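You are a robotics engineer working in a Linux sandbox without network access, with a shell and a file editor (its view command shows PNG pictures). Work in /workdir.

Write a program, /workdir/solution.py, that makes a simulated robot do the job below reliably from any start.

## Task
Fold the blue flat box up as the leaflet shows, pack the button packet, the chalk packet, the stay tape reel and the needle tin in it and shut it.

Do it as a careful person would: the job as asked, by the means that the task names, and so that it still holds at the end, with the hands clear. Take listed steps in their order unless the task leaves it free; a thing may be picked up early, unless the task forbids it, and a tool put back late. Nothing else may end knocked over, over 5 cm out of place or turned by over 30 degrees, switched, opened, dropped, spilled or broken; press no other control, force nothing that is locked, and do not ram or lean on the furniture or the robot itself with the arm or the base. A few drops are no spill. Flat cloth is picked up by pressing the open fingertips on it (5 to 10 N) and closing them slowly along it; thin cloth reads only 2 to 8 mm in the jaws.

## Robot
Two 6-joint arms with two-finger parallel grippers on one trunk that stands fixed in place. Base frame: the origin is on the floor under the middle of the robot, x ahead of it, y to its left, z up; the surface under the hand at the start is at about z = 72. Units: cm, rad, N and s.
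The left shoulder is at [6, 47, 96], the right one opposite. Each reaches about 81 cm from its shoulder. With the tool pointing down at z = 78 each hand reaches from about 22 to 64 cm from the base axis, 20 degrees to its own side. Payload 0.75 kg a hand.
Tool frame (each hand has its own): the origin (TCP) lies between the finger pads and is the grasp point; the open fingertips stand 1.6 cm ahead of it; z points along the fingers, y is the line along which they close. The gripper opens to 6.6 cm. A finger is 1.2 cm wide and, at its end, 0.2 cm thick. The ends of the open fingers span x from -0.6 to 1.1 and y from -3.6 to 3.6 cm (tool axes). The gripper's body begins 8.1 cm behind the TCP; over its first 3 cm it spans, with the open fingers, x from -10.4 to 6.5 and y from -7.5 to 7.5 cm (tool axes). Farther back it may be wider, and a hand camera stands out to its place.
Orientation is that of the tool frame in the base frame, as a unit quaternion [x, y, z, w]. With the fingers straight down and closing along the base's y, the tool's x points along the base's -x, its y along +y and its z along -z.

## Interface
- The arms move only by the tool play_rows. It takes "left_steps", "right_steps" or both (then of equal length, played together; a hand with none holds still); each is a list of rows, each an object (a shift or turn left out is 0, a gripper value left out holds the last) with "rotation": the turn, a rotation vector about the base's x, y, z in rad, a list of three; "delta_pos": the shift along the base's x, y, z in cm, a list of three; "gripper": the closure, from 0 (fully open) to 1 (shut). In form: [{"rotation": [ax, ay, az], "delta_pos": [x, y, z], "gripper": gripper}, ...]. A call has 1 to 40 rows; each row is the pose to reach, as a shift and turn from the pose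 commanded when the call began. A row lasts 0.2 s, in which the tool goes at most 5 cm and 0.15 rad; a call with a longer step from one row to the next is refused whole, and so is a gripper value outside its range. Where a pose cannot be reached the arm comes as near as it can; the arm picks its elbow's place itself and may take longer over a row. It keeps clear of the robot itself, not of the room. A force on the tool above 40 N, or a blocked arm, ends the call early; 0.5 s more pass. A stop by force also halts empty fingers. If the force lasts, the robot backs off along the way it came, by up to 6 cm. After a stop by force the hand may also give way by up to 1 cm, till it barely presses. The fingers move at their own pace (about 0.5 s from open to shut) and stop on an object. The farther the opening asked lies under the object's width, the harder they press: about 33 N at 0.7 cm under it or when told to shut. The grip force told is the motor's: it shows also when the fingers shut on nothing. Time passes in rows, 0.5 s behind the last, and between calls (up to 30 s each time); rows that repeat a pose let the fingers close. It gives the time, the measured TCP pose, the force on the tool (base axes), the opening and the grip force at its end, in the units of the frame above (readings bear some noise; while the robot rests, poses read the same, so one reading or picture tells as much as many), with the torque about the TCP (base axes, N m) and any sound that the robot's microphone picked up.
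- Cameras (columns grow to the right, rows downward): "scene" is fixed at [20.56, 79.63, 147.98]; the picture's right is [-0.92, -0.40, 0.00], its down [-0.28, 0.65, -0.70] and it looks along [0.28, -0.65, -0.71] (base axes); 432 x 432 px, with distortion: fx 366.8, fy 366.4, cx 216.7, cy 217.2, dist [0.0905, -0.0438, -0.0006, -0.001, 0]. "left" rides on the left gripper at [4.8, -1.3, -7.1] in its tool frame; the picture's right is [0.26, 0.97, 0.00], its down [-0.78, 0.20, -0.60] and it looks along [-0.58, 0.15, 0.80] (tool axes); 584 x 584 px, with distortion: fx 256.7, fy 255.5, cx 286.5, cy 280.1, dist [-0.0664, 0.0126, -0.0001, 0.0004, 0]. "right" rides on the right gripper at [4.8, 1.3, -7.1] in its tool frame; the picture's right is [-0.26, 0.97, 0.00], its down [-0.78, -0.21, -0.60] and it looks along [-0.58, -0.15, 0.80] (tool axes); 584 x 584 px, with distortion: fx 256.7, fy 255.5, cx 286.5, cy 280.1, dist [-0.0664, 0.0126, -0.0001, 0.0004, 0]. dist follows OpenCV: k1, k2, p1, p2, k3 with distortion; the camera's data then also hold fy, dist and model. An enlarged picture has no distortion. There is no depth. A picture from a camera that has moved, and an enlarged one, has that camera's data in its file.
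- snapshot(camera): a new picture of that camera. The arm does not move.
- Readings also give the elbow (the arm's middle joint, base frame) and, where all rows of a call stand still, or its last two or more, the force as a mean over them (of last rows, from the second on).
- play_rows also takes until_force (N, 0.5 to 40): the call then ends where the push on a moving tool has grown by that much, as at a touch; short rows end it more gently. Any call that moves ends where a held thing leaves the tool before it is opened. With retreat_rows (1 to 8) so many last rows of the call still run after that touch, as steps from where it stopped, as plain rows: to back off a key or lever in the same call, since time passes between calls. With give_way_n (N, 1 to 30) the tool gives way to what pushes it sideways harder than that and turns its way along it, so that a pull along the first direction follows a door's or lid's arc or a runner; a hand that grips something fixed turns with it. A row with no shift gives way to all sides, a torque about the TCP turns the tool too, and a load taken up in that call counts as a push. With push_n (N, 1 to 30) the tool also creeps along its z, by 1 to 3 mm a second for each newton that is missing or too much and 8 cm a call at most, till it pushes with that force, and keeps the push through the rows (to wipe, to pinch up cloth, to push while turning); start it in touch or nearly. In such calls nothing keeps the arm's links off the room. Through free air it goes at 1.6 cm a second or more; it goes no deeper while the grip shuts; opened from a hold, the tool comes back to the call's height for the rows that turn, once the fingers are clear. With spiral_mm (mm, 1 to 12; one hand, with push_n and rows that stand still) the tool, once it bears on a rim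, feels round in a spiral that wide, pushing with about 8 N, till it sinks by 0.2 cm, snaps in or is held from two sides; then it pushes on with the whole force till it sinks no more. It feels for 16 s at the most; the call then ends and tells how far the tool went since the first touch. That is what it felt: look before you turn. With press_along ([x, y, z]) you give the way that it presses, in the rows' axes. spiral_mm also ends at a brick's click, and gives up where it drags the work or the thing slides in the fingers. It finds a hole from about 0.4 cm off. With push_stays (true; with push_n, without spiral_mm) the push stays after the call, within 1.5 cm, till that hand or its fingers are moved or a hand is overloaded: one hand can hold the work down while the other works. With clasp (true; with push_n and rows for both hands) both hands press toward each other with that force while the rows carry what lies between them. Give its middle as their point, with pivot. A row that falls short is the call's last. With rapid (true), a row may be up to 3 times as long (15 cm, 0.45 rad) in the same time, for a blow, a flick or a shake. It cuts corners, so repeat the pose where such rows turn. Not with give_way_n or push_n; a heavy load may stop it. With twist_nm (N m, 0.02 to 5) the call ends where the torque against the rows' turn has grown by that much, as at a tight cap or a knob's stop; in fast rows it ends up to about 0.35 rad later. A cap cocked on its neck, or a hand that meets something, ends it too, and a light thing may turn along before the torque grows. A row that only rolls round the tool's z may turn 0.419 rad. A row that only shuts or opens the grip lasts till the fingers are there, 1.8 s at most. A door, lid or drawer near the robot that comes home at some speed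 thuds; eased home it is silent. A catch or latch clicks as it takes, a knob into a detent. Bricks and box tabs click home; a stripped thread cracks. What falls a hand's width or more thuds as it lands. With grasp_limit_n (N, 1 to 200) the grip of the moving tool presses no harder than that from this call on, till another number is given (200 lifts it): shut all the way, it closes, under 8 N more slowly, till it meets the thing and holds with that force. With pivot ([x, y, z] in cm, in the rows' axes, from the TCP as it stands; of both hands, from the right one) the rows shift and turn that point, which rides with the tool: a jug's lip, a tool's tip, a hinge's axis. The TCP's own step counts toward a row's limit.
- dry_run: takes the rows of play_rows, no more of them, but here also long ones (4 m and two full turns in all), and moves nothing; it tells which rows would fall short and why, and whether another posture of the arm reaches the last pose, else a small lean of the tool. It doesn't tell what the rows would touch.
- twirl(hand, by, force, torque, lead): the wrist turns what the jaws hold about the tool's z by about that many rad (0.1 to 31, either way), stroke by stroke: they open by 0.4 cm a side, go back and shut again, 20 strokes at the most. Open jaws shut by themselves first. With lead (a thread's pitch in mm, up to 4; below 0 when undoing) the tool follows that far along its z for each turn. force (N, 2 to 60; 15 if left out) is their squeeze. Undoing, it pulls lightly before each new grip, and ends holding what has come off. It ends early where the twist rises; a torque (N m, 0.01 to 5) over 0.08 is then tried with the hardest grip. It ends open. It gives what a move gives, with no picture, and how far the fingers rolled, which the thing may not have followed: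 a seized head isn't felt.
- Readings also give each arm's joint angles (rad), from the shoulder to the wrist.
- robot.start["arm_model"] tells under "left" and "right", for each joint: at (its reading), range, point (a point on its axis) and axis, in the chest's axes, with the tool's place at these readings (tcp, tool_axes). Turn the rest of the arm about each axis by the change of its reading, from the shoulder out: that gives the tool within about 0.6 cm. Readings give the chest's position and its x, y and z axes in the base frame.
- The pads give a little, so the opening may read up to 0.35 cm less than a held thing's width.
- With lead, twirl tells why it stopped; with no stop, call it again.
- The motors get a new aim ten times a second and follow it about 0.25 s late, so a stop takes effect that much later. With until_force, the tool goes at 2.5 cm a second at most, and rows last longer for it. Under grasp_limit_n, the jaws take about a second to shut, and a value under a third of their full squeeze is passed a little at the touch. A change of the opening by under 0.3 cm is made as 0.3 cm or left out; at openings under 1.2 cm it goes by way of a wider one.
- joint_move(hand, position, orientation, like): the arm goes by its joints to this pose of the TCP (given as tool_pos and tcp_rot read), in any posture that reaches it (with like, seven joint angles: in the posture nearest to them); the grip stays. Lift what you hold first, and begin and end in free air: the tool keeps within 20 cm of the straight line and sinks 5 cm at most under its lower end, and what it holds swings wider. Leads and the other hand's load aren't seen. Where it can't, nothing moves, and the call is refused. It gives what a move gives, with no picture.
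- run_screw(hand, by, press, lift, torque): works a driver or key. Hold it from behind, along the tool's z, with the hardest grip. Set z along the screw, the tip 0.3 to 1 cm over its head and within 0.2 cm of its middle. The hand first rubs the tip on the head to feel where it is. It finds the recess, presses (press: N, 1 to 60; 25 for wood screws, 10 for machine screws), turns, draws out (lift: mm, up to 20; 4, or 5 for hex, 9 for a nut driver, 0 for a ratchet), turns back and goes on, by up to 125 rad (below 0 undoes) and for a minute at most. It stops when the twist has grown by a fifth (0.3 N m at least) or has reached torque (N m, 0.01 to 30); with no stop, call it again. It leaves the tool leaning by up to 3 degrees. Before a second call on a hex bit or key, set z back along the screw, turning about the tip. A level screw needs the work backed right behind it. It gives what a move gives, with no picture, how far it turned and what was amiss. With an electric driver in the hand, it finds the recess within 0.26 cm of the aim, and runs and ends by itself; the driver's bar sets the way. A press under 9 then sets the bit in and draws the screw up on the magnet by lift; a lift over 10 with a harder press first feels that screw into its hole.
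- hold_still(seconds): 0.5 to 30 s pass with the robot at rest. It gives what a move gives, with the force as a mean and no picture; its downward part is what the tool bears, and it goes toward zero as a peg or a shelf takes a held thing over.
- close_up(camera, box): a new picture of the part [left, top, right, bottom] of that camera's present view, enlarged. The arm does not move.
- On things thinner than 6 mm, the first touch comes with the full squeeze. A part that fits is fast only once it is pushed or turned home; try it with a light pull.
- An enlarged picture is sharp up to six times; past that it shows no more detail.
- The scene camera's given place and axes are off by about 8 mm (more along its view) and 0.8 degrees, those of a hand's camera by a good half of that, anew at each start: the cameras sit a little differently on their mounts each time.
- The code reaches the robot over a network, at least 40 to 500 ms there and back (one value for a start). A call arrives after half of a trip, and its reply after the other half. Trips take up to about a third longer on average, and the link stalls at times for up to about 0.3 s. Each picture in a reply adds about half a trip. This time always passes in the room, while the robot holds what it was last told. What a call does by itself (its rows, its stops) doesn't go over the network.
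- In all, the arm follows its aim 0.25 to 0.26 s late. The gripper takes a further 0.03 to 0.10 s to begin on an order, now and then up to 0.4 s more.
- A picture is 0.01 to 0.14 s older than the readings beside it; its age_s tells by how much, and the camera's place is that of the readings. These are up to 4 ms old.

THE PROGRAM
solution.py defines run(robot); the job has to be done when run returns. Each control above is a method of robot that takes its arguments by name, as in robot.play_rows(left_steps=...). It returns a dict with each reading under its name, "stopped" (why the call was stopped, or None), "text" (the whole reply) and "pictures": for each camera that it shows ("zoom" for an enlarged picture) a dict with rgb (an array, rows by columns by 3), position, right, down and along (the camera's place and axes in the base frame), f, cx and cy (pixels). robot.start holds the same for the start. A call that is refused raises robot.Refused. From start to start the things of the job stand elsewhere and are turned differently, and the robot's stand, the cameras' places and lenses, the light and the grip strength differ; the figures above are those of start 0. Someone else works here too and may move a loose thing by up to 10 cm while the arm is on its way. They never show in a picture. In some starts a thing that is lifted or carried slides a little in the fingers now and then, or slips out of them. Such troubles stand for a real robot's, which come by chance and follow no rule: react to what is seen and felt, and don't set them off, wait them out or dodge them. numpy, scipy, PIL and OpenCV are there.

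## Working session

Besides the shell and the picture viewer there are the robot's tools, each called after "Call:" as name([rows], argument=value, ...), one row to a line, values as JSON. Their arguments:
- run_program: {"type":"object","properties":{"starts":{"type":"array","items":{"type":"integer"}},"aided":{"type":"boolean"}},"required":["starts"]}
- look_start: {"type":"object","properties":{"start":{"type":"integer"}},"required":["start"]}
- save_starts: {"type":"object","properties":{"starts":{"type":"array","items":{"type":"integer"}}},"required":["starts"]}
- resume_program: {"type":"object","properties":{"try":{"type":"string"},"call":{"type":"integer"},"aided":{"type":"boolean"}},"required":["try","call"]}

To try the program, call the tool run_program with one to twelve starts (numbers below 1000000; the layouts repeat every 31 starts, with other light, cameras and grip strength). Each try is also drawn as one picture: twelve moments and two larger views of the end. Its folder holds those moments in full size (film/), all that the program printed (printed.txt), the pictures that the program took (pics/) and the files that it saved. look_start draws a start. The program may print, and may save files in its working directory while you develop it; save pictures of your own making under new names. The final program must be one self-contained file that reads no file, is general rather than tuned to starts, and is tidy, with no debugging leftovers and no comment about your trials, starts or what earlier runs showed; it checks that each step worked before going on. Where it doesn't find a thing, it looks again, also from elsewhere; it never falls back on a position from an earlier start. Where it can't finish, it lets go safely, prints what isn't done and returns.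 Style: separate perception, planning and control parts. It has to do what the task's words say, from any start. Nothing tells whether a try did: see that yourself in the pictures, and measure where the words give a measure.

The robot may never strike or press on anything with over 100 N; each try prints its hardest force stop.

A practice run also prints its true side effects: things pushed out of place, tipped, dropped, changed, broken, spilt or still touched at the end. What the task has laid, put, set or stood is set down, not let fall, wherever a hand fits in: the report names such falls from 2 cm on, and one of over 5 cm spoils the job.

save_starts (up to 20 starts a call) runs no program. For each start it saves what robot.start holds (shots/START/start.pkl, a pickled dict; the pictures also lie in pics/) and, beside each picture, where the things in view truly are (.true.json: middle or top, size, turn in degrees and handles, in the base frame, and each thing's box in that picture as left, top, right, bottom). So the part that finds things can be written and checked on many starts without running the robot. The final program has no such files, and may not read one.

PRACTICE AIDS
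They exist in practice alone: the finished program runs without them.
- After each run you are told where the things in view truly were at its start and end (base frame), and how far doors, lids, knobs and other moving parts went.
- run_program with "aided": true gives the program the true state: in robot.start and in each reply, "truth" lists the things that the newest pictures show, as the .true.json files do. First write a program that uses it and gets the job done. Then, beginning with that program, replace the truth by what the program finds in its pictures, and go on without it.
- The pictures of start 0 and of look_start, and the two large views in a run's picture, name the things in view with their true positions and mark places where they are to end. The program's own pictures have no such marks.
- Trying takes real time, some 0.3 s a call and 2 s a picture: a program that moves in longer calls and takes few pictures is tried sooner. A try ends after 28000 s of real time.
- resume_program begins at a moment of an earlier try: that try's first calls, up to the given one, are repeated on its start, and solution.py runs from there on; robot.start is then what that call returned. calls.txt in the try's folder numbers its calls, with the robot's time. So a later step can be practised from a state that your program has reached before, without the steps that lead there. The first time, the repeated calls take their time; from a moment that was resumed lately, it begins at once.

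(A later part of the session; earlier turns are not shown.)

```bash
cd /workdir && wc -l src/*.py dev/*.py && cat src/n_folder.py
```

```text
   113 src/a_base.py
   141 src/b_carton.py
    93 src/c_robot.py
   172 src/d_vision.py
   137 src/e_tracker.py
   142 src/f_search.py
    57 src/g_table.py
    55 src/g_tt_things.py
   151 src/h_reach.py
   116 src/i_sites.py
   408 src/j_moves.py
   149 src/k_arm.py
   218 src/l_packing.py
   203 src/m_bench.py
   210 src/n_folder.py
   364 src/o_packer.py
   154 dev/common.py
   154 dev/common_old.py
   110 dev/dev.py
    10 dev/e1.py
    17 dev/e2.py
    25 dev/e3.py
    26 dev/e4.py
    25 dev/e5.py
    20 dev/e6.py
    18 dev/kin.py
    96 dev/lab.py
    14 dev/off.py
    29 dev/over.py
    56 dev/pk.py
    44 dev/pry.py
     2 dev/whole.py
    10 dev/x.py
    25 dev/x1.py
  3564 total


# ---------------------------------------------------------------- control: folding

class Mishap(Exception):
    """A handling broke off; it may be tried again after a new look."""


class Folder(Bench):
    """Folds the blank up with the left hand, move by move, looking after each at what it has done."""

    MOST_TRIES = {"pry": 14, "pinch": 8, "overbend": 6, "roll": 6, "squeeze": 7, "press": 7, "drag": 8}
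    # For each stage of a pry: the forces down and inward on the carton, and the share of the squeeze.
    PRY_LOADS = [(25, 6, 0.9), (27, 6, 1.0), (27, 6, 1.0), (25, 4, 0.9), (21, 2, 0.7), (17, 0, 0.6)]
    PRY_SQUEEZES = (14, 12, 17)

    def __init__(self, robot):
        super().__init__(robot)
        self.tries = Counter()

    @property
    def locked(self):
        """The double wall's two tabs click as they go home."""
        return self.tries["press", "wall top"] >= (1 if self.body.clicks >= 2 else 5)

    def fold(self):
        while move := next_move(self.carton, self.tries, self.locked, self.room, self.left.linkage, self.left.joints):
            self.perform(move)

    def perform(self, move):
        arm = self.arms[move.hand]
        self.park(self.other(arm))
        if self.tries[move.key] >= (25 if move.goal else self.MOST_TRIES[move.skill]):
            raise Trouble(f"the {move.name} would not go where it should")
        way = self.reach(arm, move.plan)
        if way is None:
            return
        self.tries[move.key] += 1
        before = self.carton
        try:
            getattr(self, move.skill)(arm, way)
        except Mishap:
            arm.unload()
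            arm.grip(arm.opening + 2.0, grasp_limit_n=200)
            self.leave(arm, 4.0)
        cartons, spreads = move.prospects(before)
        self.look(cartons, 1.5, 8, spreads)

    @staticmethod
    def play(arm, poses, openings=None, **options):
        if not arm.play(poses, openings, **options):
            raise Mishap

    def descend(self, arm, way, pose, opening):
        """From over the way's start to this pose just short of the carton."""
        if not arm.glide(way.hover, pose, opening=opening, grasp_limit_n=200):
            raise Mishap
        arm.settle(pose, 0.15, 2)

    def pry(self, arm, way):
        axis, holding = way.crease.R[:, 1], 25 * EZ + 6 * way.crease.R[:, 0]

        def lean(degrees, closing=0.0):
            over = Pose.about(arm.fingertip(-way.flip), -axis * np.radians(degrees))
            pose = over @ arm.loaded(0.6 * (arm.force - holding))
            return pose.shifted(-way.flip * pose.R[:, 1] * closing / 2)

        opening = way.openings[0] + 0.5
        above = pry_pose(way.crease, way.inset, way.leans[0] + 1.3, opening, way.flip, 0.4)
        self.descend(arm, way, above, opening)
        self.play(arm, [above.shifted(-0.65 * EZ)] * 2)
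        arm.press(holding, 3.5)
        flat = way.states[0].angles[way.name] < 8
        for _ in range(5 * flat):
            if arm.torque @ axis > 0.25:
                break
            self.play(arm, [lean(0.9)])
        squeeze = self.PRY_SQUEEZES[(self.tries["pry", way.name] - 1) % len(self.PRY_SQUEEZES)]
        self.play(arm, [arm.pose], opening - 1.8, grasp_limit_n=9)
        for _ in range(7 * flat):
            if arm.torque @ axis < 0.12:
                break
            self.play(arm, [lean(-0.55)])
        seat = arm.opening - way.openings[0]
        for stage, (down, inward, share) in enumerate(self.PRY_LOADS):
            holding, width = down * EZ + inward * way.crease.R[:, 0], way.openings[stage + 1] + seat
            step = lean(way.leans[stage + 1] - way.leans[stage], way.openings[stage] - way.openings[stage + 1])
            self.play(arm, [step], width - 1.6, grasp_limit_n=share * squeeze)
            if arm.opening < width - 1.0:
                break
        else:
            arm.wait(4)
        arm.play([arm.loaded(arm.force).shifted(0.3 * EZ)] * 2)
        clear = arm.pose.shifted(0.5 * EZ + 0.5 * way.flip * arm.pose.R[:, 1])
        arm.play([clear] * 2, min(FULL_OPENING, arm.opening + 1.4), grasp_limit_n=200)
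        self.leave(arm, 5.0)

    def take(self, arm, way):
        """Slip the fingers round the panel's rim and shut them."""
        entry, first = way.poses[0], way.poses[1].shifted(0.1 * EZ)
        self.descend(arm, way, entry.shifted(-(way.hold.depth + 0.8) * entry.R[:, 2]), way.opening)
        if not arm.glide(entry, step=1.0):
            raise Mishap
        self.play(arm, [entry] * 2 + densified([entry, first], 0.6) + [first], 0.0)
        if arm.opening < 0.08 + way.hold.thickness / 2:
            raise Mishap

    def lead(self, arm, way):
        """Lead the pinched panel along the way's legs, keeping the carton pressed to the table where they ask."""
        lift = 0.1
        for leg in way.legs:
            lift = lift if leg.lift is None else leg.lift
            count = len(leg.states) - 1
            for indices in np.array_split(np.arange(1, count + 1), max(1, round(count / leg.stage))):
                poses = [way.hold.pose(leg.states[index], way.flip).shifted(lift * EZ) for index in indices]
                self.play(arm, poses + poses[-1:], holding=True)
                if arm.opening < 0.08:
                    raise Mishap
                if leg.bear is not None:
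                    lift += np.clip((arm.force[2] - leg.bear) / 30, -0.3, 0.4)
            if leg.press:
                arm.press(leg.press * EZ, 3.5)
                lift = arm.pose.p[2] - way.hold.pose(leg.states[-1], way.flip).p[2]
            if leg.pause:
                arm.wait(leg.pause)
                if arm.force[2] > 10:
                    arm.unload()

    def pinch(self, arm, way):
        self.take(arm, way)
        self.lead(arm, way)
        arm.play([arm.pose] * 3, 2.2 + way.hold.thickness)
        self.leave(arm, way.hold.depth + 1.5)

    def overbend(self, arm, way):
        def run_through(indices):
            for stage in np.array_split(indices, 4):
                lift = arm.fingertip(way.flip)[2] - way.pin[2] + np.clip((arm.force[2] - 14) / 40, -0.3, 0.3)
                rows = [*stage, stage[-1], stage[-1]]
                self.play(arm, [way.poses[row].shifted(lift * EZ) for row in rows], way.openings[rows])

        self.descend(arm, way, way.poses[0].shifted(0.4 * EZ), way.openings[0])
        self.play(arm, [way.poses[0].shifted(-0.3 * EZ)] * 2)
        arm.press(14 * EZ, 3.5)
        run_through(np.arange(1, len(way.poses)))
        arm.wait(30)
        run_through(np.arange(len(way.poses) - 1)[::-1])
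        arm.unload()
        self.leave(arm, 4.5)

    def drag(self, arm, way):
        self.descend(arm, way, way.poses[0].shifted(0.4 * EZ), 5.0)
        self.play(arm, [way.poses[0].shifted(-0.1 * EZ)] * 2)
        arm.press(14 * EZ, 4)
        for pose in way.poses[2::2] + way.poses[-1:] * 3:
            aim = Pose([*pose.p[:2], arm.pose.p[2] + np.clip((arm.force[2] - 14) / 30, -0.3, 0.3)], pose.R)
            if not arm.glide(aim, step=1.0):
                raise Mishap
        arm.unload()
        self.leave(arm, 2.0)

    def roll(self, arm, way):
        self.body.clicks = self.tries["press", "wall top"] = self.tries["squeeze", "inner wall"] = 0
        self.take(arm, way)
        self.lead(arm, way)
        lag, lift = arm.pose.p - way.hold.pose(way.legs[-1].states[-1], way.flip).p, 0.0
        way.crease = way.crease.shifted(lag * [1, 1, 0])
        for last, (finger, *key) in zip(way.keys, way.keys[1:]):
            (_, height), elevation, opening = key
            count = int(max(abs(elevation - last[2]) / 6, abs(opening - last[3]) / 0.4, 2)) + 1
            rows = list(zip(*(np.linspace(a, b, count + 1)[1:] for a, b in zip(last[1:], key))))
            rows += rows[-1:] * 2
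            poses = [fork_pose(way.crease, way.flip, finger, *row).shifted(lift * EZ) for row in rows]
            self.play(arm, poses, [row[-1] for row in rows])
            if opening == 0 and arm.opening > 0.12:
                raise Mishap
            changing_fingers = height > 4 and elevation > 60 and opening < 4
            lift = np.clip(lift + (arm.force[2] - 14) / 40, -0.25, 0.5) if changing_fingers else 0.0
            if finger < 0 and elevation > 80:
                lift = arm.loaded(max(0.0, arm.force[2] - 7) * EZ).p[2] - arm.pose.p[2]
        self.clamp(arm, way)

    def squeeze(self, arm, way):
        self.descend(arm, way, way.poses[0].shifted(5.2 * EZ), 5.0)
        if not arm.glide(way.poses[0], step=1.0):
            raise Mishap
        self.clamp(arm, way)

    def clamp(self, arm, way):
        """Squeeze the foot of the double wall and rock the hand: the tabs slide over the floor and into their slots."""
        def rocked(degrees):
            return fork_pose(way.crease, way.flip, 1, (CARD / 2, 1.1), 90 + degrees, 1.2)

        self.play(arm, [rocked(0)] * 3, 0.0)
        if arm.opening < 0.5:
            raise Mishap
        for rock in (9, -4, 11, -4):
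            if arm.opening > 0.95:
                self.play(arm, [Pose.about(way.crease.p, way.crease.R[:, 1] * np.radians(rock)) @ rocked(0)] * 3)
        self.play(arm, [rocked(4)] * 3 + [rocked(-2)] + [rocked(-8)] * 3)
        arm.play([rocked(-8)] * 3 + [rocked(-3).shifted(EZ)], 2.8)
        self.leave(arm, 5.5)

    def press(self, arm, way):
        self.descend(arm, way, way.poses[0].shifted(0.1 * EZ), 1.5)
        self.play(arm, [way.poses[0].shifted(-0.6 * EZ)] * 2)
        for force in (12, 24):
            arm.press(force * EZ, 4.0)
        arm.unload()
        self.leave(arm, 2.0)
```

```bash
cd /workdir && cat src/m_bench.py
```

```text
# ---------------------------------------------------------------- control: looking and getting about

PARKED = {"left": (28.0, 52.0, 104.0), "right": (28.0, -42.0, 104.0)}
SEARCH_SPOTS = [(40, 20), (40, 45), (40, 0)]


class Bench:
    """The two arms at the table, with all that is known of it."""

    def __init__(self, robot):
        self.body = body = Body(robot)
        self.first = {name: body.picture(name, data) for name, data in robot.start["pictures"].items()}
        hands = ("left", "right")
        chest = np.array(robot.start["chest position"])
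        self.tracker = Tracker({hand: Linkage(robot.start["arm_model"][hand], chest) for hand in hands},
                               {hand: body.read_pose(hand).inverse() @ self.first[hand].pose for hand in hands})
        self.arms = {hand: Arm(body, self.tracker, hand) for hand in hands}
        self.left, self.right = self.arms.values()
        self.room, self.board, self.taught = Room(), None, [self.left]
        for hand in hands:
            self.first[hand].hide_fingers(self.tracker.mount(hand), FULL_OPENING, 20)

    @property
    def carton(self):
        return self.tracker.carton

    def other(self, arm):
        return self.right if arm is self.left else self.left

    def swing_is_clear(self, arm, start, end):
        poses = [arm.linkage.tool(q) for q in np.linspace(start, end, 14)[1:-1]]
        p, R = stacked(poses)
        lowest = (p[:, None] + np.einsum("nij,mj->nmi", R, HAND_POINTS))[..., 2].min()
        floor = min(ceiling(self.carton), arm.linkage.tool(start).p[2], arm.linkage.tool(end).p[2]) - 1.0
        points = rim_points(self.carton)
        gap = min(tool_gap(pose, points) for pose in poses)
        return min(self.room.clearance(p, R).min(), gap) > 1 and min(p[:, 2].min(), lowest + 2) > floor

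    def travel(self, arm, joints):
        """Take the hand through free air to a posture, higher up or by a detour if need be; False if it cannot."""
        start = arm.joints
        routes = [[joints]] + [[(start + joints) / 2 - [0, rise, 0, 0, 0, 0], joints] for rise in (0.2, 0.4, 0.6)]
        clear = [route for route in routes if all(self.swing_is_clear(arm, *leg) for leg in zip([start] + route, route))]
        routes = (clear or routes[-1:])[:2] + [[self.parked(arm), joints]]
        return any(all(arm.swing(posture) for posture in route) for route in routes)

    @staticmethod
    def parked(arm):
        return arm.linkage.solve(np.array(PARKED[arm.hand]), axes_from(-EZ, EY))[0]

    def park(self, arm):
        if np.abs(arm.joints - self.parked(arm)).max() > 0.2:
            self.travel(arm, self.parked(arm))

    def leave(self, arm, back):
        """Draw the fingers back along themselves, then rise over the carton and open them."""
        drawn = arm.pose.shifted(-back * arm.pose.R[:, 2])
        arm.glide(drawn, rest=0)
        arm.glide(drawn.shifted(EZ * max(0.5, ceiling(self.carton) + 1 - drawn.p[2])), opening=FULL_OPENING,
                  rest=2, grasp_limit_n=200)

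    def let_go(self):
        """Set down whatever a hand holds, and draw both hands up and away."""
        for arm in self.arms.values():
            if arm.is_holding:
                arm.glide(Pose([*arm.pose.p[:2], TABLE_Z + 2], arm.pose.R), step=0.5, until_force=6)
            arm.grip(arm.opening + 1.5, grasp_limit_n=200)
            self.leave(arm, 3.0)

    def scene_picture(self, points=None, margin=30):
        """A picture from the fixed camera, enlarged to show just these points if any are given."""
        if points is None:
            return self.body.picture("scene", self.body.call("snapshot", camera="scene")["pictures"]["scene"])
        whole = self.first["scene"]
        pixels = whole.project(points, self.tracker.camera(whole)[0])
        size = min(np.ptp(pixels, axis=0).max() + margin, whole.size.min() - 1)
        corner = np.clip((pixels.min(0) + pixels.max(0) - size) / 2, 0, whole.size - 1 - size)
        reply = self.body.call("close_up", camera="scene", box=[int(v) for v in (*corner, *(corner + size))])
        return self.body.picture("scene", reply["pictures"]["zoom"])

    def tour(self, arm, target, count):
        """Pictures of the target out of several postures, which also show where the fingertips are."""
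        pictures = []
        for posture in calibration_postures(self.tracker, self.room, arm.hand, target, arm.joints, count):
            if self.travel(arm, posture):
                pictures.append(arm.snapshot())
        self.tracker.fit_fingertips(arm.hand, pictures)
        for picture in pictures:
            picture.hide_fingers(self.tracker.mount(arm.hand), FULL_OPENING, 6)
        return pictures

    def overviews(self, target, arms):
        """Pictures of a spot on the table, one after another, each from another side."""
        eyes = []
        for arm in arms:
            mount = self.tracker.mount(arm.hand)
            poses, postures = reachable_views(self.tracker, self.room, arm.hand, target, 25, (90, 72, 55), TABLE_Z + 11)
            for _ in range(min(2, len(poses))):
                cameras = np.array([pose(mount.p) for pose in poses])
                merits = 0.3 * cameras[:, 2] - 0.3 * np.abs(postures - arm.joints).sum(1)
                index = np.argmax(merits - sum(4 * np.exp(-np.linalg.norm(cameras - eye, axis=1) / 10) for eye in eyes))
                eyes.append(cameras[index])
                self.park(self.other(arm))
                if self.travel(arm, postures[index]):
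                    yield arm.snapshot()

    def survey(self):
        """Find the flat blank, learn the left arm's errors on it, and map the free table round it."""
        self.park(self.right)
        self.park(self.left)
        overviews, untaught = [self.first["scene"], self.first["left"]], copy.copy(self.tracker)
        for spot in SEARCH_SPOTS:
            overviews += [self.scene_picture(), self.left.snapshot()]
            guesses = blank_guesses(self.tracker, overviews)
            self.tracker.carton = guesses[0] if guesses else Carton.on_table(*spot, 0)
            pictures = self.tour(self.left, self.carton.pose([0, 3, 0]), 7)
            self.park(self.left)
            pictures.append(self.scene_picture(rim_points(self.carton)))
            if fit_blank(self.tracker, pictures) > 0.5:
                break
            self.tracker.adopt(untaught)
            overviews = []
        else:
            raise Trouble("the flat box was not found")
        self.map_table(overviews + pictures)
        self.map_table([*overviews, *pictures, *self.overviews(self.supply, [self.left])])

    def map_table(self, pictures):
        bare = bare_table(self.tracker, pictures)
        self.room.learn(bare, self.carton)
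        self.board = find_board(self.tracker, pictures, bare)
        self.note_board(ITEM_HEIGHT + 0.5)

    @property
    def supply(self):
        """Where to look first for the items: on the board, else on the table's other half."""
        return self.board.p if self.board else np.array([*SEARCH_SPOTS[-1], TABLE_Z])

    def note_board(self, load):
        """Map the board with a load of this height on it."""
        if self.board:
            self.room.lower(self.board(rectangle(BOARD_SIDE + 7, BOARD_SIDE + 7)), BOARD_Z - TABLE_Z + load)

    def look(self, cartons, shift, yaw, folds):
        """Find the carton anew. It should be like the first of the cartons, within these cm and degrees.

        While the pictures do not convince, more are taken and wider guesses are let in, each with a handicap.
        """
        self.park(self.right)
        priors = [(self.tracker.expecting(carton, shift, yaw, folds), 0.0) for carton in cartons]
        self.tracker.adopt(priors[0][0])
        loose = [name for name in FOLDS if self.tracker.doubt(name) > 4]
        arm, pictures, eyes = self.left, [], []
        for count in range(1, 6):
            posture = telling_view(self.tracker, self.room, arm.hand, self.first[arm.hand], arm.joints, loose, eyes)
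            if posture is not None:
                self.travel(arm, posture)
                eyes.append(arm.linkage.tool(posture)(self.tracker.mount(arm.hand).p))
                pictures.append(arm.snapshot())
            if posture is None or count == 3:
                self.park(arm)
                pictures.append(self.scene_picture(rim_points(self.carton), 90))
            if count == 3:
                priors += [(prior.expecting(prior.carton, 6, 25, dict.fromkeys(loose, 20)), 0.02) for prior, _ in priors]
            if count == 4:
                priors.append((priors[0][0].expecting(cartons[0], 6, 25, dict.fromkeys(FOLDS, 25)), 0.08))
            if count > 1:
                trials = [(follow_carton(prior, pictures), handicap) for prior, handicap in priors]
                best, _ = max(trials, key=lambda trial: fit_merit(trial[0], pictures) - trial[1])
                self.tracker.adopt(best.expecting(best.carton, 0, 0, {}))
                if is_convincing(self.tracker, pictures, loose):
                    return
        if rim_share(self.tracker, pictures) < 0.4:
            raise Trouble("the box was lost from sight")

    def glance(self, arm, within=0.6):
        """Whether the carton still lies where it did, within so many cm, by a picture that also sharpens its place."""
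        pictures = [arm.snapshot()]
        hits, total = self.tracker.agreement(pictures, lenient=True)
        found = follow_carton(self.tracker.expecting(self.carton, 3, 10, {}), pictures)
        if pose_gap(found.carton.pose, self.carton.pose) < within:
            hits = max(hits, found.agreement(pictures)[0])
        if found.agreement(pictures)[0] > 1.2 * hits + 8 or hits < 0.3 * total - 10:
            return False
        self.tracker.adopt(self.tracker.expecting(self.carton, 0.1, 0.3, {}))
        self.tracker.fit(pictures, (5, 4, 3))
        return True

    def reach(self, arm, plan, witnesses=()):
        """Bring the open hand over the start of the best way that the plan gives; None if the carton has moved.

        Where this hand's camera leaves that in doubt, those of the witnesses may settle it.
        """
        index, posture, ease = easiest(plan(self.carton), arm.linkage, self.room, arm.joints)
        if ease < -0.05 or not self.travel(arm, posture):
            raise Trouble("the box lies out of reach")
        if not any(self.glance(looker) for looker in (arm, *witnesses)):
            self.look([self.carton], 5, 20, {})
            return None
        ways = plan(self.carton)
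        return ways[min(index, len(ways) - 1)]
```

```bash
cd /workdir && cat src/j_moves.py
```

```text
# ---------------------------------------------------------------- planning: the folding moves

FLIPS = (1, -1)
LOWEST_PINCH, STEEPEST_PINCH, RAISED = 43.0, 141.0, 33.0
SPRUNG = {"front wall": 52.0, "wall top": 58.0, "inner wall": 35.0, "left side": 85.0, "right side": 85.0}


def rest_after(peak, held=False):
    """The angle to which a crease springs back; it keeps more of a fold that is held for a while."""
    return max(0.0, (0.66 if held else 0.57) * (peak - 13))


def between(a, b, share):
    return Carton(a.pose.toward(b.pose, share),
                  {name: a.angles[name] + share * (b.angles[name] - a.angles[name]) for name in FOLDS})


def morph(*cartons, step=6.0):
    """States that lead through the given ones, at most so many degrees apart."""
    states = [cartons[0]]
    for a, b in zip(cartons, cartons[1:]):
        change = max([abs(a.angles[name] - b.angles[name]) for name in FOLDS] + [6 * pose_gap(a.pose, b.pose)])
        states += [between(a, b, share) for share in np.linspace(0, 1, int(change / step) + 2)[1:]]
    return states


class Hold:
    """A pinch on a panel: the point of its rim, the way in from there, how deep, and any extra thickness."""

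    def __init__(self, panel, rim, inward, depth, thickness=0.0):
        self.panel, self.depth, self.thickness = panel, depth, thickness
        self.rim, self.inward = np.array([*rim, thickness / 2]), unit([*inward, 0.0])

    def pose(self, carton, flip):
        return carton.placements()[self.panel] @ tool_at(self.rim + self.depth * self.inward, self.inward, flip * EZ)

    def point(self, carton):
        return carton.placements()[self.panel](self.rim)


def end_hold(name, depth):
    panel = PANELS[name]
    return Hold(name, (panel.hinge + panel.length * panel.out)[:2], -panel.out[:2], depth)


def ear_hold(name):
    panel = PANELS[name]
    side = np.sign(panel.hinge[0])
    return Hold(name, (side * 13.7, panel.hinge[1] + 3.4 * panel.out[1]), (-side, 0), 2.0)


def wall_hold(depth):
    return Hold("front wall", (0, -12.1), (0, 1), depth, thickness=0.7)


class Leg:
    """A stretch of a pinched move: its states, the force to bear down with, and a press and a pause at its end."""

    def __init__(self, states, bear=None, lift=None, stage=5, press=None, pause=0.0):
        self.states, self.bear, self.lift, self.stage = states, bear, lift, stage
        self.press, self.pause = press, pause


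def pinch_way(carton, hold, flip, legs, beyond=(), **details):
    """Pinch the panel and lead it along the legs; one that lies lower than they begin is scooped up first."""
    states = [state for leg in legs for state in leg.states]
    first, lying = (hold.pose(state, flip) for state in (states[0], carton))
    tip, across = np.array([TIP_X, 0, TIP_Z]), first.R[:, 1]
    scoop = (hold.point(carton) - lying(tip)) @ across
    entry = first.shifted(lying(tip) - first(tip) + across * scoop / 2)
    poses = [entry] + [hold.pose(state, flip) for state in states] + [pose for pose, _ in beyond]
    return Way(poses, [carton] + states + [state for _, state in beyond], hold.depth + 3, hold=hold, flip=flip,
               legs=legs, opening=max(2.0, 1.6 + abs(scoop)) + hold.thickness, **details)


def pry_pose(crease, inset, lean, opening, flip, lift=0.0):
    """One fingertip stands on the parent panel by the crease, the other by the rim of the panel to be raised."""
    across, up = np.array([cosd(lean), 0, sind(lean)]), np.array([-sind(lean), 0, cosd(lean)])
    return crease @ tool_at(np.array([-inset, 0, CARD / 2 + lift]) + across * opening / 2, -up, flip * across)


def pry_course(length, inset, angle, leans):
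    """The panel's angle and the fingers' opening at each lean, if its rim does not slip on the finger."""
    angles = np.arange(angle, 140.0, 0.5)
    span = np.array([inset + length * cosd(angles), length * sind(angles) - CARD / 2])
    seat = span[:, 0] @ [-sind(leans[0]), cosd(leans[0])]
    openings = np.sqrt(np.maximum((span ** 2).sum(0) - seat ** 2, 0.01))
    needed = np.maximum.accumulate(np.degrees(np.arctan2(span[1], span[0]) - np.arctan2(seat, openings)))
    return np.interp(leans, needed, angles), np.interp(leans, needed, openings)


def pry_ways(carton, name):
    """Clamp the panel's rim against a finger that holds its parent down, and lean the hand over that finger."""
    crease, angle, length = carton.crease(name), carton.angles[name], PANELS[name].length
    inset = min(1.4, 5.6 - length) if angle < 8 else min(2.0, 5.9 - length * cosd(angle))
    ways = []
    for last, cost in ((45, 0.0), (34, 0.3)):
        leans = np.linspace(-np.degrees(CARD / (inset + length)) if angle < 8 else -0.7, last, 7)
        angles, openings = pry_course(length, inset, angle, leans)
        ways += [Way([pry_pose(crease, inset, *key, flip) for key in zip(leans, openings)],
                     [carton.changed({name: reached}) for reached in angles], cost=cost, name=name, crease=crease,
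                     inset=inset, flip=flip, leans=leans, openings=openings) for flip in FLIPS]
    return ways


def entries(name, angle):
    """Angles at which a pinch may take a panel that lies at this one, each with its deepest hold and its cost."""
    length = PANELS[name].length
    options = [(max(angle, LOWEST_PINCH), 0.0)] + [(angle + slant, slant ** 2 / 4000) for slant in (22, 38)
                                                   if angle + slant < 92]
    depths = [(length * sind(angle) - 0.75) / (sind(entry) * cosd(entry - angle)) for entry, _ in options]
    return [(end_hold(name, min(length - 1.4, depth)), *option) for depth, option in zip(depths, options)]


def fork_pose(crease, flip, finger, point, elevation, opening, lean=0.0):
    """The outer (1) or inner (-1) fingertip is at the point (outward, up) of a section across the crease.

    The hand may lean along the crease; then it is a corner of the fingertip that is at the point.
    """
    across = np.array([sind(elevation), 0, cosd(elevation)])
    ahead = np.array([cosd(elevation), 0, -sind(elevation)])
    middle = np.array([point[0], 0, point[1]]) - finger * across * opening / 2 - 0.5 * sind(abs(lean)) * ahead
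    return crease @ tool_at(middle, turn_deg(across, lean) @ ahead, -flip * across)


def bend_ways(carton, name, peak):
    """Pinch a panel at its far rim and fold it to the peak, the table taking the load."""
    top = carton.changed({name: peak})
    rest = carton.changed({name: max(carton.angles[name], rest_after(peak, True), LOWEST_PINCH)})
    return [pinch_way(carton, hold, flip, [Leg(morph(carton.changed({name: entry}), top), bear=6, pause=30.0),
                                           Leg(morph(top, rest), bear=5, stage=20)], cost=cost)
            for hold, entry, cost in entries(name, carton.angles[name]) for flip in FLIPS]


def overbend_ways(carton, name, narrowest):
    """One fingertip pins the lid while the other closes toward it and lays the wing over farther than a pinch can."""
    crease, pin, openings = carton.crease(name), (-4.0, CARD), np.linspace(6.4, narrowest, 13)
    keys = list(zip(np.interp(openings, [4.5, 6.4], [60, 82]), openings))
    return [Way([fork_pose(crease, flip, -1, pin, *key) for key in keys], [carton] * len(keys), 4.5,
                flip=flip, openings=openings, pin=crease([pin[0], 0, pin[1]])) for flip in FLIPS]


def ear_ways(carton, name, peak=156.0):
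    """Twist an ear in; its side is leant out meanwhile, so that the carton digs in rather than turns along."""
    side, angle = PANELS[name].parent, carton.angles[name]
    leant = carton.changed({side: 66.0, name: angle + 15})
    top = leant.changed({name: peak})
    legs = [Leg(morph(carton, leant, top), bear=6, pause=15.0),
            Leg(morph(top, carton.changed({name: rest_after(peak - 10, True)})), bear=4, stage=20)]
    return [pinch_way(carton, ear_hold(name), flip, legs) for flip in FLIPS]


def pitched(carton, wall, angle):
    """The tray tipped over a wall's crease, with that wall flat on the table."""
    crease = carton.crease(wall)
    return carton.changed({wall: angle}, Pose.about(crease.p, crease.R[:, 1] * np.radians(angle)) @ carton.pose)


def propped(carton, pitch, slope):
    """The tray tipped forward and raised, standing on the far end of its sloping front flaps."""
    crease = carton.crease("front wall")
    length = sum(PANELS[name].length for name in lineage("inner wall" if carton.angles["wall top"] < 30 else "front wall"))
    hinge = crease([length * (1 - cosd(max(slope, 0))), 0, length * sind(max(slope, 0))])
    tipped = Pose(hinge - crease.p) @ Pose.about(crease.p, crease.R[:, 1] * np.radians(pitch))
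    return carton.changed({"front wall": pitch - slope}, tipped @ carton.pose)


def front_wall_ways(carton, peak=88.0):
    """Hold a side, stand the tray on the end of its front flaps and press it down, which folds the front wall up."""
    angle = carton.angles["front wall"]
    rise = [propped(carton, *key) for key in np.linspace((0, -angle), (45 + angle, 45), 9)]
    keys = np.vstack([np.linspace((45 + angle, 45), (peak - 6, 32), 8), np.linspace((peak - 6, 32), (peak, 0), 7)[1:]])
    rest = rest_after(peak + 4, True)
    back = [pitched(carton, "front wall", pitch) for pitch in np.linspace(peak, rest, 5)]
    legs = [Leg(rise, stage=8), Leg([propped(carton, *key) for key in keys], stage=3, press=18, pause=10.0),
            Leg(back + [state.changed({"front wall": rest}) for state in (
                pitched(carton, "front wall", pitch) for pitch in np.linspace(rest, 0, 8)[1:])], lift=0.3, stage=20)]
    ways = []
    for name, side in (("left side", -1), ("right side", 1)):
        for slant in (35, 45):
            inward, depth = np.array([-side * cosd(slant), -sind(slant)]), 2.0 / cosd(slant)
            hold = Hold(name, np.array([side * 11.85, -5.9]) - depth * inward, inward, depth)
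            ways += [pinch_way(carton, hold, flip, legs) for flip in FLIPS]
    return ways


def wall_top_fold_ways(carton):
    """Pinch the inner wall and the wall top as one, and fold them over against the sloping front wall."""
    top = carton.changed({"front wall": 62.0, "wall top": 90.0, "inner wall": 0.0})
    rest = top.changed({"front wall": max(carton.angles["front wall"], 45.0), "wall top": 57.0})
    legs = [Leg(morph(carton, top), bear=9, lift=0.0, stage=4), Leg(morph(top, rest), lift=0.6, stage=20)]
    return [pinch_way(carton, end_hold("inner wall", 5.0), flip, legs) for flip in FLIPS]


def back_wall_ways(carton, peak=88.0):
    """Hold the double wall and tip the tray up over the back wall, which stays on the table."""
    rest = rest_after(peak)
    rise = [pitched(carton, "back wall", pitch).changed({"back wall": max(pitch, carton.angles["back wall"])})
            for pitch in np.linspace(0, peak, 17)]
    back = [pitched(carton, "back wall", pitch).changed({"back wall": max(pitch, rest)})
            for pitch in np.linspace(peak, 0, 14)]
    legs = [Leg(rise[:4], stage=3), Leg(rise[3:], bear=12, stage=2, pause=15.0), Leg(back, lift=0.3, stage=20)]
    return [pinch_way(carton, wall_hold(3.2), flip, legs) for flip in FLIPS]


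def rolled_front(carton, total):
    """The upright front wall with its inner wall turned so far from lying flat."""
    top = np.interp(total, [90, 160, 200, 240, 270], [0, 55, 72, 85, 90])
    return carton.changed({"front wall": 90.0, "wall top": top, "inner wall": total - 90 - top})


def on_inner_wall(total, out):
    """The point (outward, up) on the rolled inner wall's upper face, so far from its crease."""
    carton = rolled_front(Carton(Pose()), total)
    point = carton.placements()["inner wall"](PANELS["inner wall"].hinge + [0, -out, -CARD / 2])
    return carton.crease("front wall").inverse()(point)[[0, 2]]


# The pinch is eased into a push: finger at work, turn of the inner wall, place on it, tool's elevation, opening.
ROLL_KEYS = [(1, 163, 2.55, 17, 0.3), (1, 179, 2.5, 22, 1.6), (1, 184, 2.4, 45, 2.7), (1, 187, 2.4, 70, 3.0),
             (1, 191, 2.4, 101, 3.0), (1, 191, 2.4, 97, 0.0), (-1, 191, 2.5, 62, 0.0), (-1, 193, 2.45, 64, 2.8),
             (-1, 197, 2.6, 74, 6.2), (-1, 204, 2.85, 92, 6.2), (-1, 216, 3.0, 96, 4.8), (-1, 231, 3.3, 92, 3.3),
             (-1, 245, 4.15, 90, 2.7)]


def roll_ways(carton):
    """Pinch the inner wall, lead it over the ears, then push it down with one finger while the other backs the wall.

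    The tray slides ahead of the pinch until it is pressed down; only then does a further push right the front wall.
    """
    over = [rolled_front(carton.changed(pose=carton.pose @ Pose(slip * EY)), ROLL_KEYS[0][1]) for slip in (0, 0.55, 1.1)]
    legs = [Leg(morph(carton, over[0]), lift=0.0, press=15), Leg(over)]
    crease, ways = over[-1].crease("front wall"), []
    for flip in FLIPS:
        keys = [(finger, on_inner_wall(total, out), elevation, opening)
                for finger, total, out, elevation, opening in ROLL_KEYS]
        beyond = [(fork_pose(crease, flip, *key), rolled_front(over[-1], row[1])) for key, row in zip(keys, ROLL_KEYS)]
        ways.append(pinch_way(carton, end_hold("inner wall", 1.9), flip, legs, beyond, keys=keys, crease=crease))
    return ways


def squeeze_ways(carton):
    """Straddle the double wall low down."""
    crease = carton.crease("front wall")
    return [Way([fork_pose(crease, flip, 1, (CARD / 2, 0.8), 90, 1.0)], [carton], 6.5, flip=flip, crease=crease)
            for flip in FLIPS]


def wall_top_ways(carton):
    """Stand both fingertips on the top of the double wall."""
    crease = carton.crease("front wall")
    return [Way([crease @ tool_at(np.array([-0.7, 0, 5.5]), -EZ, flip * EY)], [carton], 4.0) for flip in FLIPS]


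def slid(carton, goal, about_yaw):
    """The carton's poses on the way to the goal, turning by about so much."""
    middle = rim_points(carton).mean(0)
    travel = (goal @ carton.pose.inverse())(middle) - middle
    yaw = about_yaw + wrap_deg(goal.yaw - carton.pose.yaw - about_yaw)
    shares = np.linspace(0, 1, int(max(abs(yaw) / 6, np.linalg.norm(travel) / 1.5)) + 2)
    return [Pose(shift, R) @ carton.pose for R, shift in zip(*slide(carton, travel, yaw, shares))]


def carry_ways(carton, goal, yaw):
    """Slide the carton to the goal, holding it by the double wall or a raised side."""
    grips = [entry for name in SIDES if carton.angles[name] > RAISED for entry in entries(name, carton.angles[name])]
    if is_rolled(carton):
        grips = [(wall_hold(2.5), carton.angles["front wall"], -0.2)] + grips
    poses, ways = slid(carton, goal, yaw), []
    for hold, entry, cost in grips:
        low, upright = {hold.panel: entry}, {hold.panel: entry if entry > 72 else 85.0}
        legs = [Leg(morph(carton.changed(low), carton.changed(upright)), stage=20),
                Leg([carton.changed(upright, pose) for pose in poses], lift=0.3, stage=40),
                Leg(morph(carton.changed(upright, goal), carton.changed(low, goal)), lift=0.15, stage=20)]
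        ways += [pinch_way(carton, hold, flip, legs, cost=cost, carrying=hold.pose(legs[1].states[0], flip))
                 for flip in FLIPS]
    return ways


def drag_ways(carton, goal, yaw):
    """Slide the blank to the goal, without turning it, by pressing on its floor."""
    poses = slid(carton, goal, yaw)
    tools = [tool_at(EZ * CARD / 2, -EZ, across) for across in (EX, -EX, EY, -EY)]
    return [Way([pose @ tool for pose in poses], [carton.changed(pose=pose) for pose in poses],
                carrying=carton.pose @ tool) for tool in tools]


# ---------------------------------------------------------------- planning: the leaflet's steps

class Move:
    """One handling of the carton: the skill that does it, how to plan it, and the folds that it should leave."""

    def __init__(self, skill, name, plan, outcome, goal=None, hand="left"):
        self.skill, self.name, self.plan, self.outcome, self.goal = skill, name, plan, outcome, goal
        self.key, self.hand = (skill, name), hand

    def prospects(self, before):
        """How the carton may be after the move, the likeliest first, and by how many degrees each fold may differ."""
        after = before.changed(self.outcome, self.goal)
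        spreads = {name: 3.0 for name in FOLDS if before.angles[name] > 3}
        spreads.update({name: 8 + 0.3 * abs(angle - before.angles[name]) for name, angle in self.outcome.items()})
        if self.outcome is not LOCKED:
            return [after, between(before, after, 0.5), before], spreads
        return [after, before.changed(SPRUNG), before], {**spreads, **dict.fromkeys(lineage("inner wall"), 12.0)}


def flap_moves(carton, tries, name, wanted, peak):
    """What a flap needs next; each try that falls short makes a little less do."""
    angle = carton.angles[name]
    if angle < RAISED:
        return [Move("pry", name, lambda c: pry_ways(c, name), {name: 20 if angle < 8 else 42})]
    if angle < wanted - 3 * tries["pinch", name]:
        return [Move("pinch", name, lambda c: bend_ways(c, name, peak), {name: rest_after(peak, True)})]
    if name in WINGS and angle < 91 - 2 * (tried := tries["overbend", name]):
        return [Move("overbend", name, lambda c: overbend_ways(c, name, max(1.0, 1.8 - 0.3 * tried)), {name: 94})]
    return []


def due_moves(carton, tries, locked):
    """The moves, in any order, that the first unfinished step of the folding calls for."""
    angles = carton.angles
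    if not is_rolled(carton):
        sides = [move for name in SIDES for move in flap_moves(carton, tries, name, 82, STEEPEST_PINCH)]
        ears = [Move("pinch", name, lambda c, name=name: ear_ways(c, name), {name: 88}) for name in EARS
                if angles[name] < (86 if "back" in name else 78) - 3 * tries["pinch", name]]
        slope = sum(angles[name] for name in lineage("inner wall"))
        if slope < 30 and sides + ears:
            return sides or ears
        if angles["front wall"] < 34:
            return [Move("pinch", "front wall", front_wall_ways, {"front wall": 51})]
        if slope < angles["front wall"] + 22:
            return [Move("pinch", "wall top", wall_top_fold_ways, {"front wall": 50, "wall top": 43})]
        if angles["inner wall"] > 52:
            raise Trouble("the inner wall has sprung back bent and no longer slides over the ears")
        return [Move("roll", "inner wall", roll_ways, LOCKED)]
    if not locked and tries["press", "wall top"] > tries["squeeze", "inner wall"]:
        return [Move("squeeze", "inner wall", squeeze_ways, LOCKED)]
    if not locked:
        return [Move("press", "wall top", wall_top_ways, LOCKED)]
    flaps = [move for name in WINGS for move in flap_moves(carton, tries, name, 72, STEEPEST_PINCH)]
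    flaps += flap_moves(carton, tries, "lid flap", 55, 110)
    if flaps and angles["back wall"] < 20:
        return flaps
    if angles["back wall"] < 28:
        return [Move("pinch", "back wall", back_wall_ways, {"back wall": 40})]
    return []


def foreseen(carton, tries, locked, first, count):
    """The first move and those likely to follow it, each with the carton as it will find it."""
    sequence, tries, move = [], tries.copy(), first
    while move and len(sequence) < count:
        sequence.append((move, carton))
        carton, locked = carton.changed(move.outcome), locked or move.skill == "press"
        tries[move.key] += 1
        due = due_moves(carton, tries, locked)
        move = min(due, key=lambda other: other.name != move.name, default=None)
    return sequence


def site_scores(sites, linkage, sequences):
    """Scores each site by how many moves of some sequence, from the first on, it suits."""
    scores = np.zeros(len(sites.yaws))
    for sequence in sequences:
        ease, score = np.ones(len(scores)), np.zeros(len(scores))
        for index, (move, carton) in enumerate(sequence):
            ease = np.minimum(ease, sites.ease(move.plan(carton), linkage, ease > 0.1))
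            score += np.clip(ease / 0.5, 0, 1) * (1.0 if index else 3.0)
        scores = np.maximum(scores, score)
    return scores


def relocation(carton, room, hand, linkage, start, rate):
    """The move that takes the carton to the site that is rated best, or on the way there; None if there is none."""
    means = [("pinch", carry_ways, np.arange(-240, 241, 8))] + [("drag", drag_ways, [0])] * (not is_rolled(carton))
    for skill, plan, yaws in means:
        sites = Sites(carton, room, yaws)
        tools = [way.carrying for way in plan(carton, carton.pose, 0) if easiest([way], linkage, room, start)[2] > 0]
        scores = rate(sites) if tools and len(sites.yaws) else np.zeros(1)
        if scores.max() < 0.5:
            continue
        best = np.argmax(scores - 0.005 * sites.distances())
        nearness = -0.01 * sites.distances(sites.travels[best], sites.yaws[best])
        merits = np.where(scores > 0.5, scores - 0.005 * sites.distances(), nearness)
        access = sites.access(tools, linkage)
        merits = np.where(access > 0.1, merits + np.minimum(access, 0.4), -np.inf)
        for index in np.argsort(-merits)[:8]:
            goal, yaw = sites.pose(index), sites.yaws[index]
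            if access[index] > 0.1 and easiest(plan(carton, goal, yaw), linkage, room, start)[2] > 0.05:
                return Move(skill, "floor", lambda c: plan(c, goal, yaw), {}, goal, hand)
    return None


def next_move(carton, tries, locked, room, linkage, start):
    """The due move that is easiest where the carton lies, else a relocation; None when all folding is done."""
    due = due_moves(carton, tries, locked)
    if not due:
        return None
    eases = [easiest(move.plan(carton), linkage, room, start)[2] for move in due]
    move = next((move for move, ease in zip(due, eases) if ease > 0.2), None)
    if move is None:
        sequences = [foreseen(carton, tries, locked, first, 7) for first in due[:2]]
        move = relocation(carton, room, "left", linkage, start, lambda sites: site_scores(sites, linkage, sequences))
    if move is None and max(eases) < 0:
        raise Trouble(f"there is no room to work on the {due[0].name}")
    return move or due[np.argmax(eases)]
```

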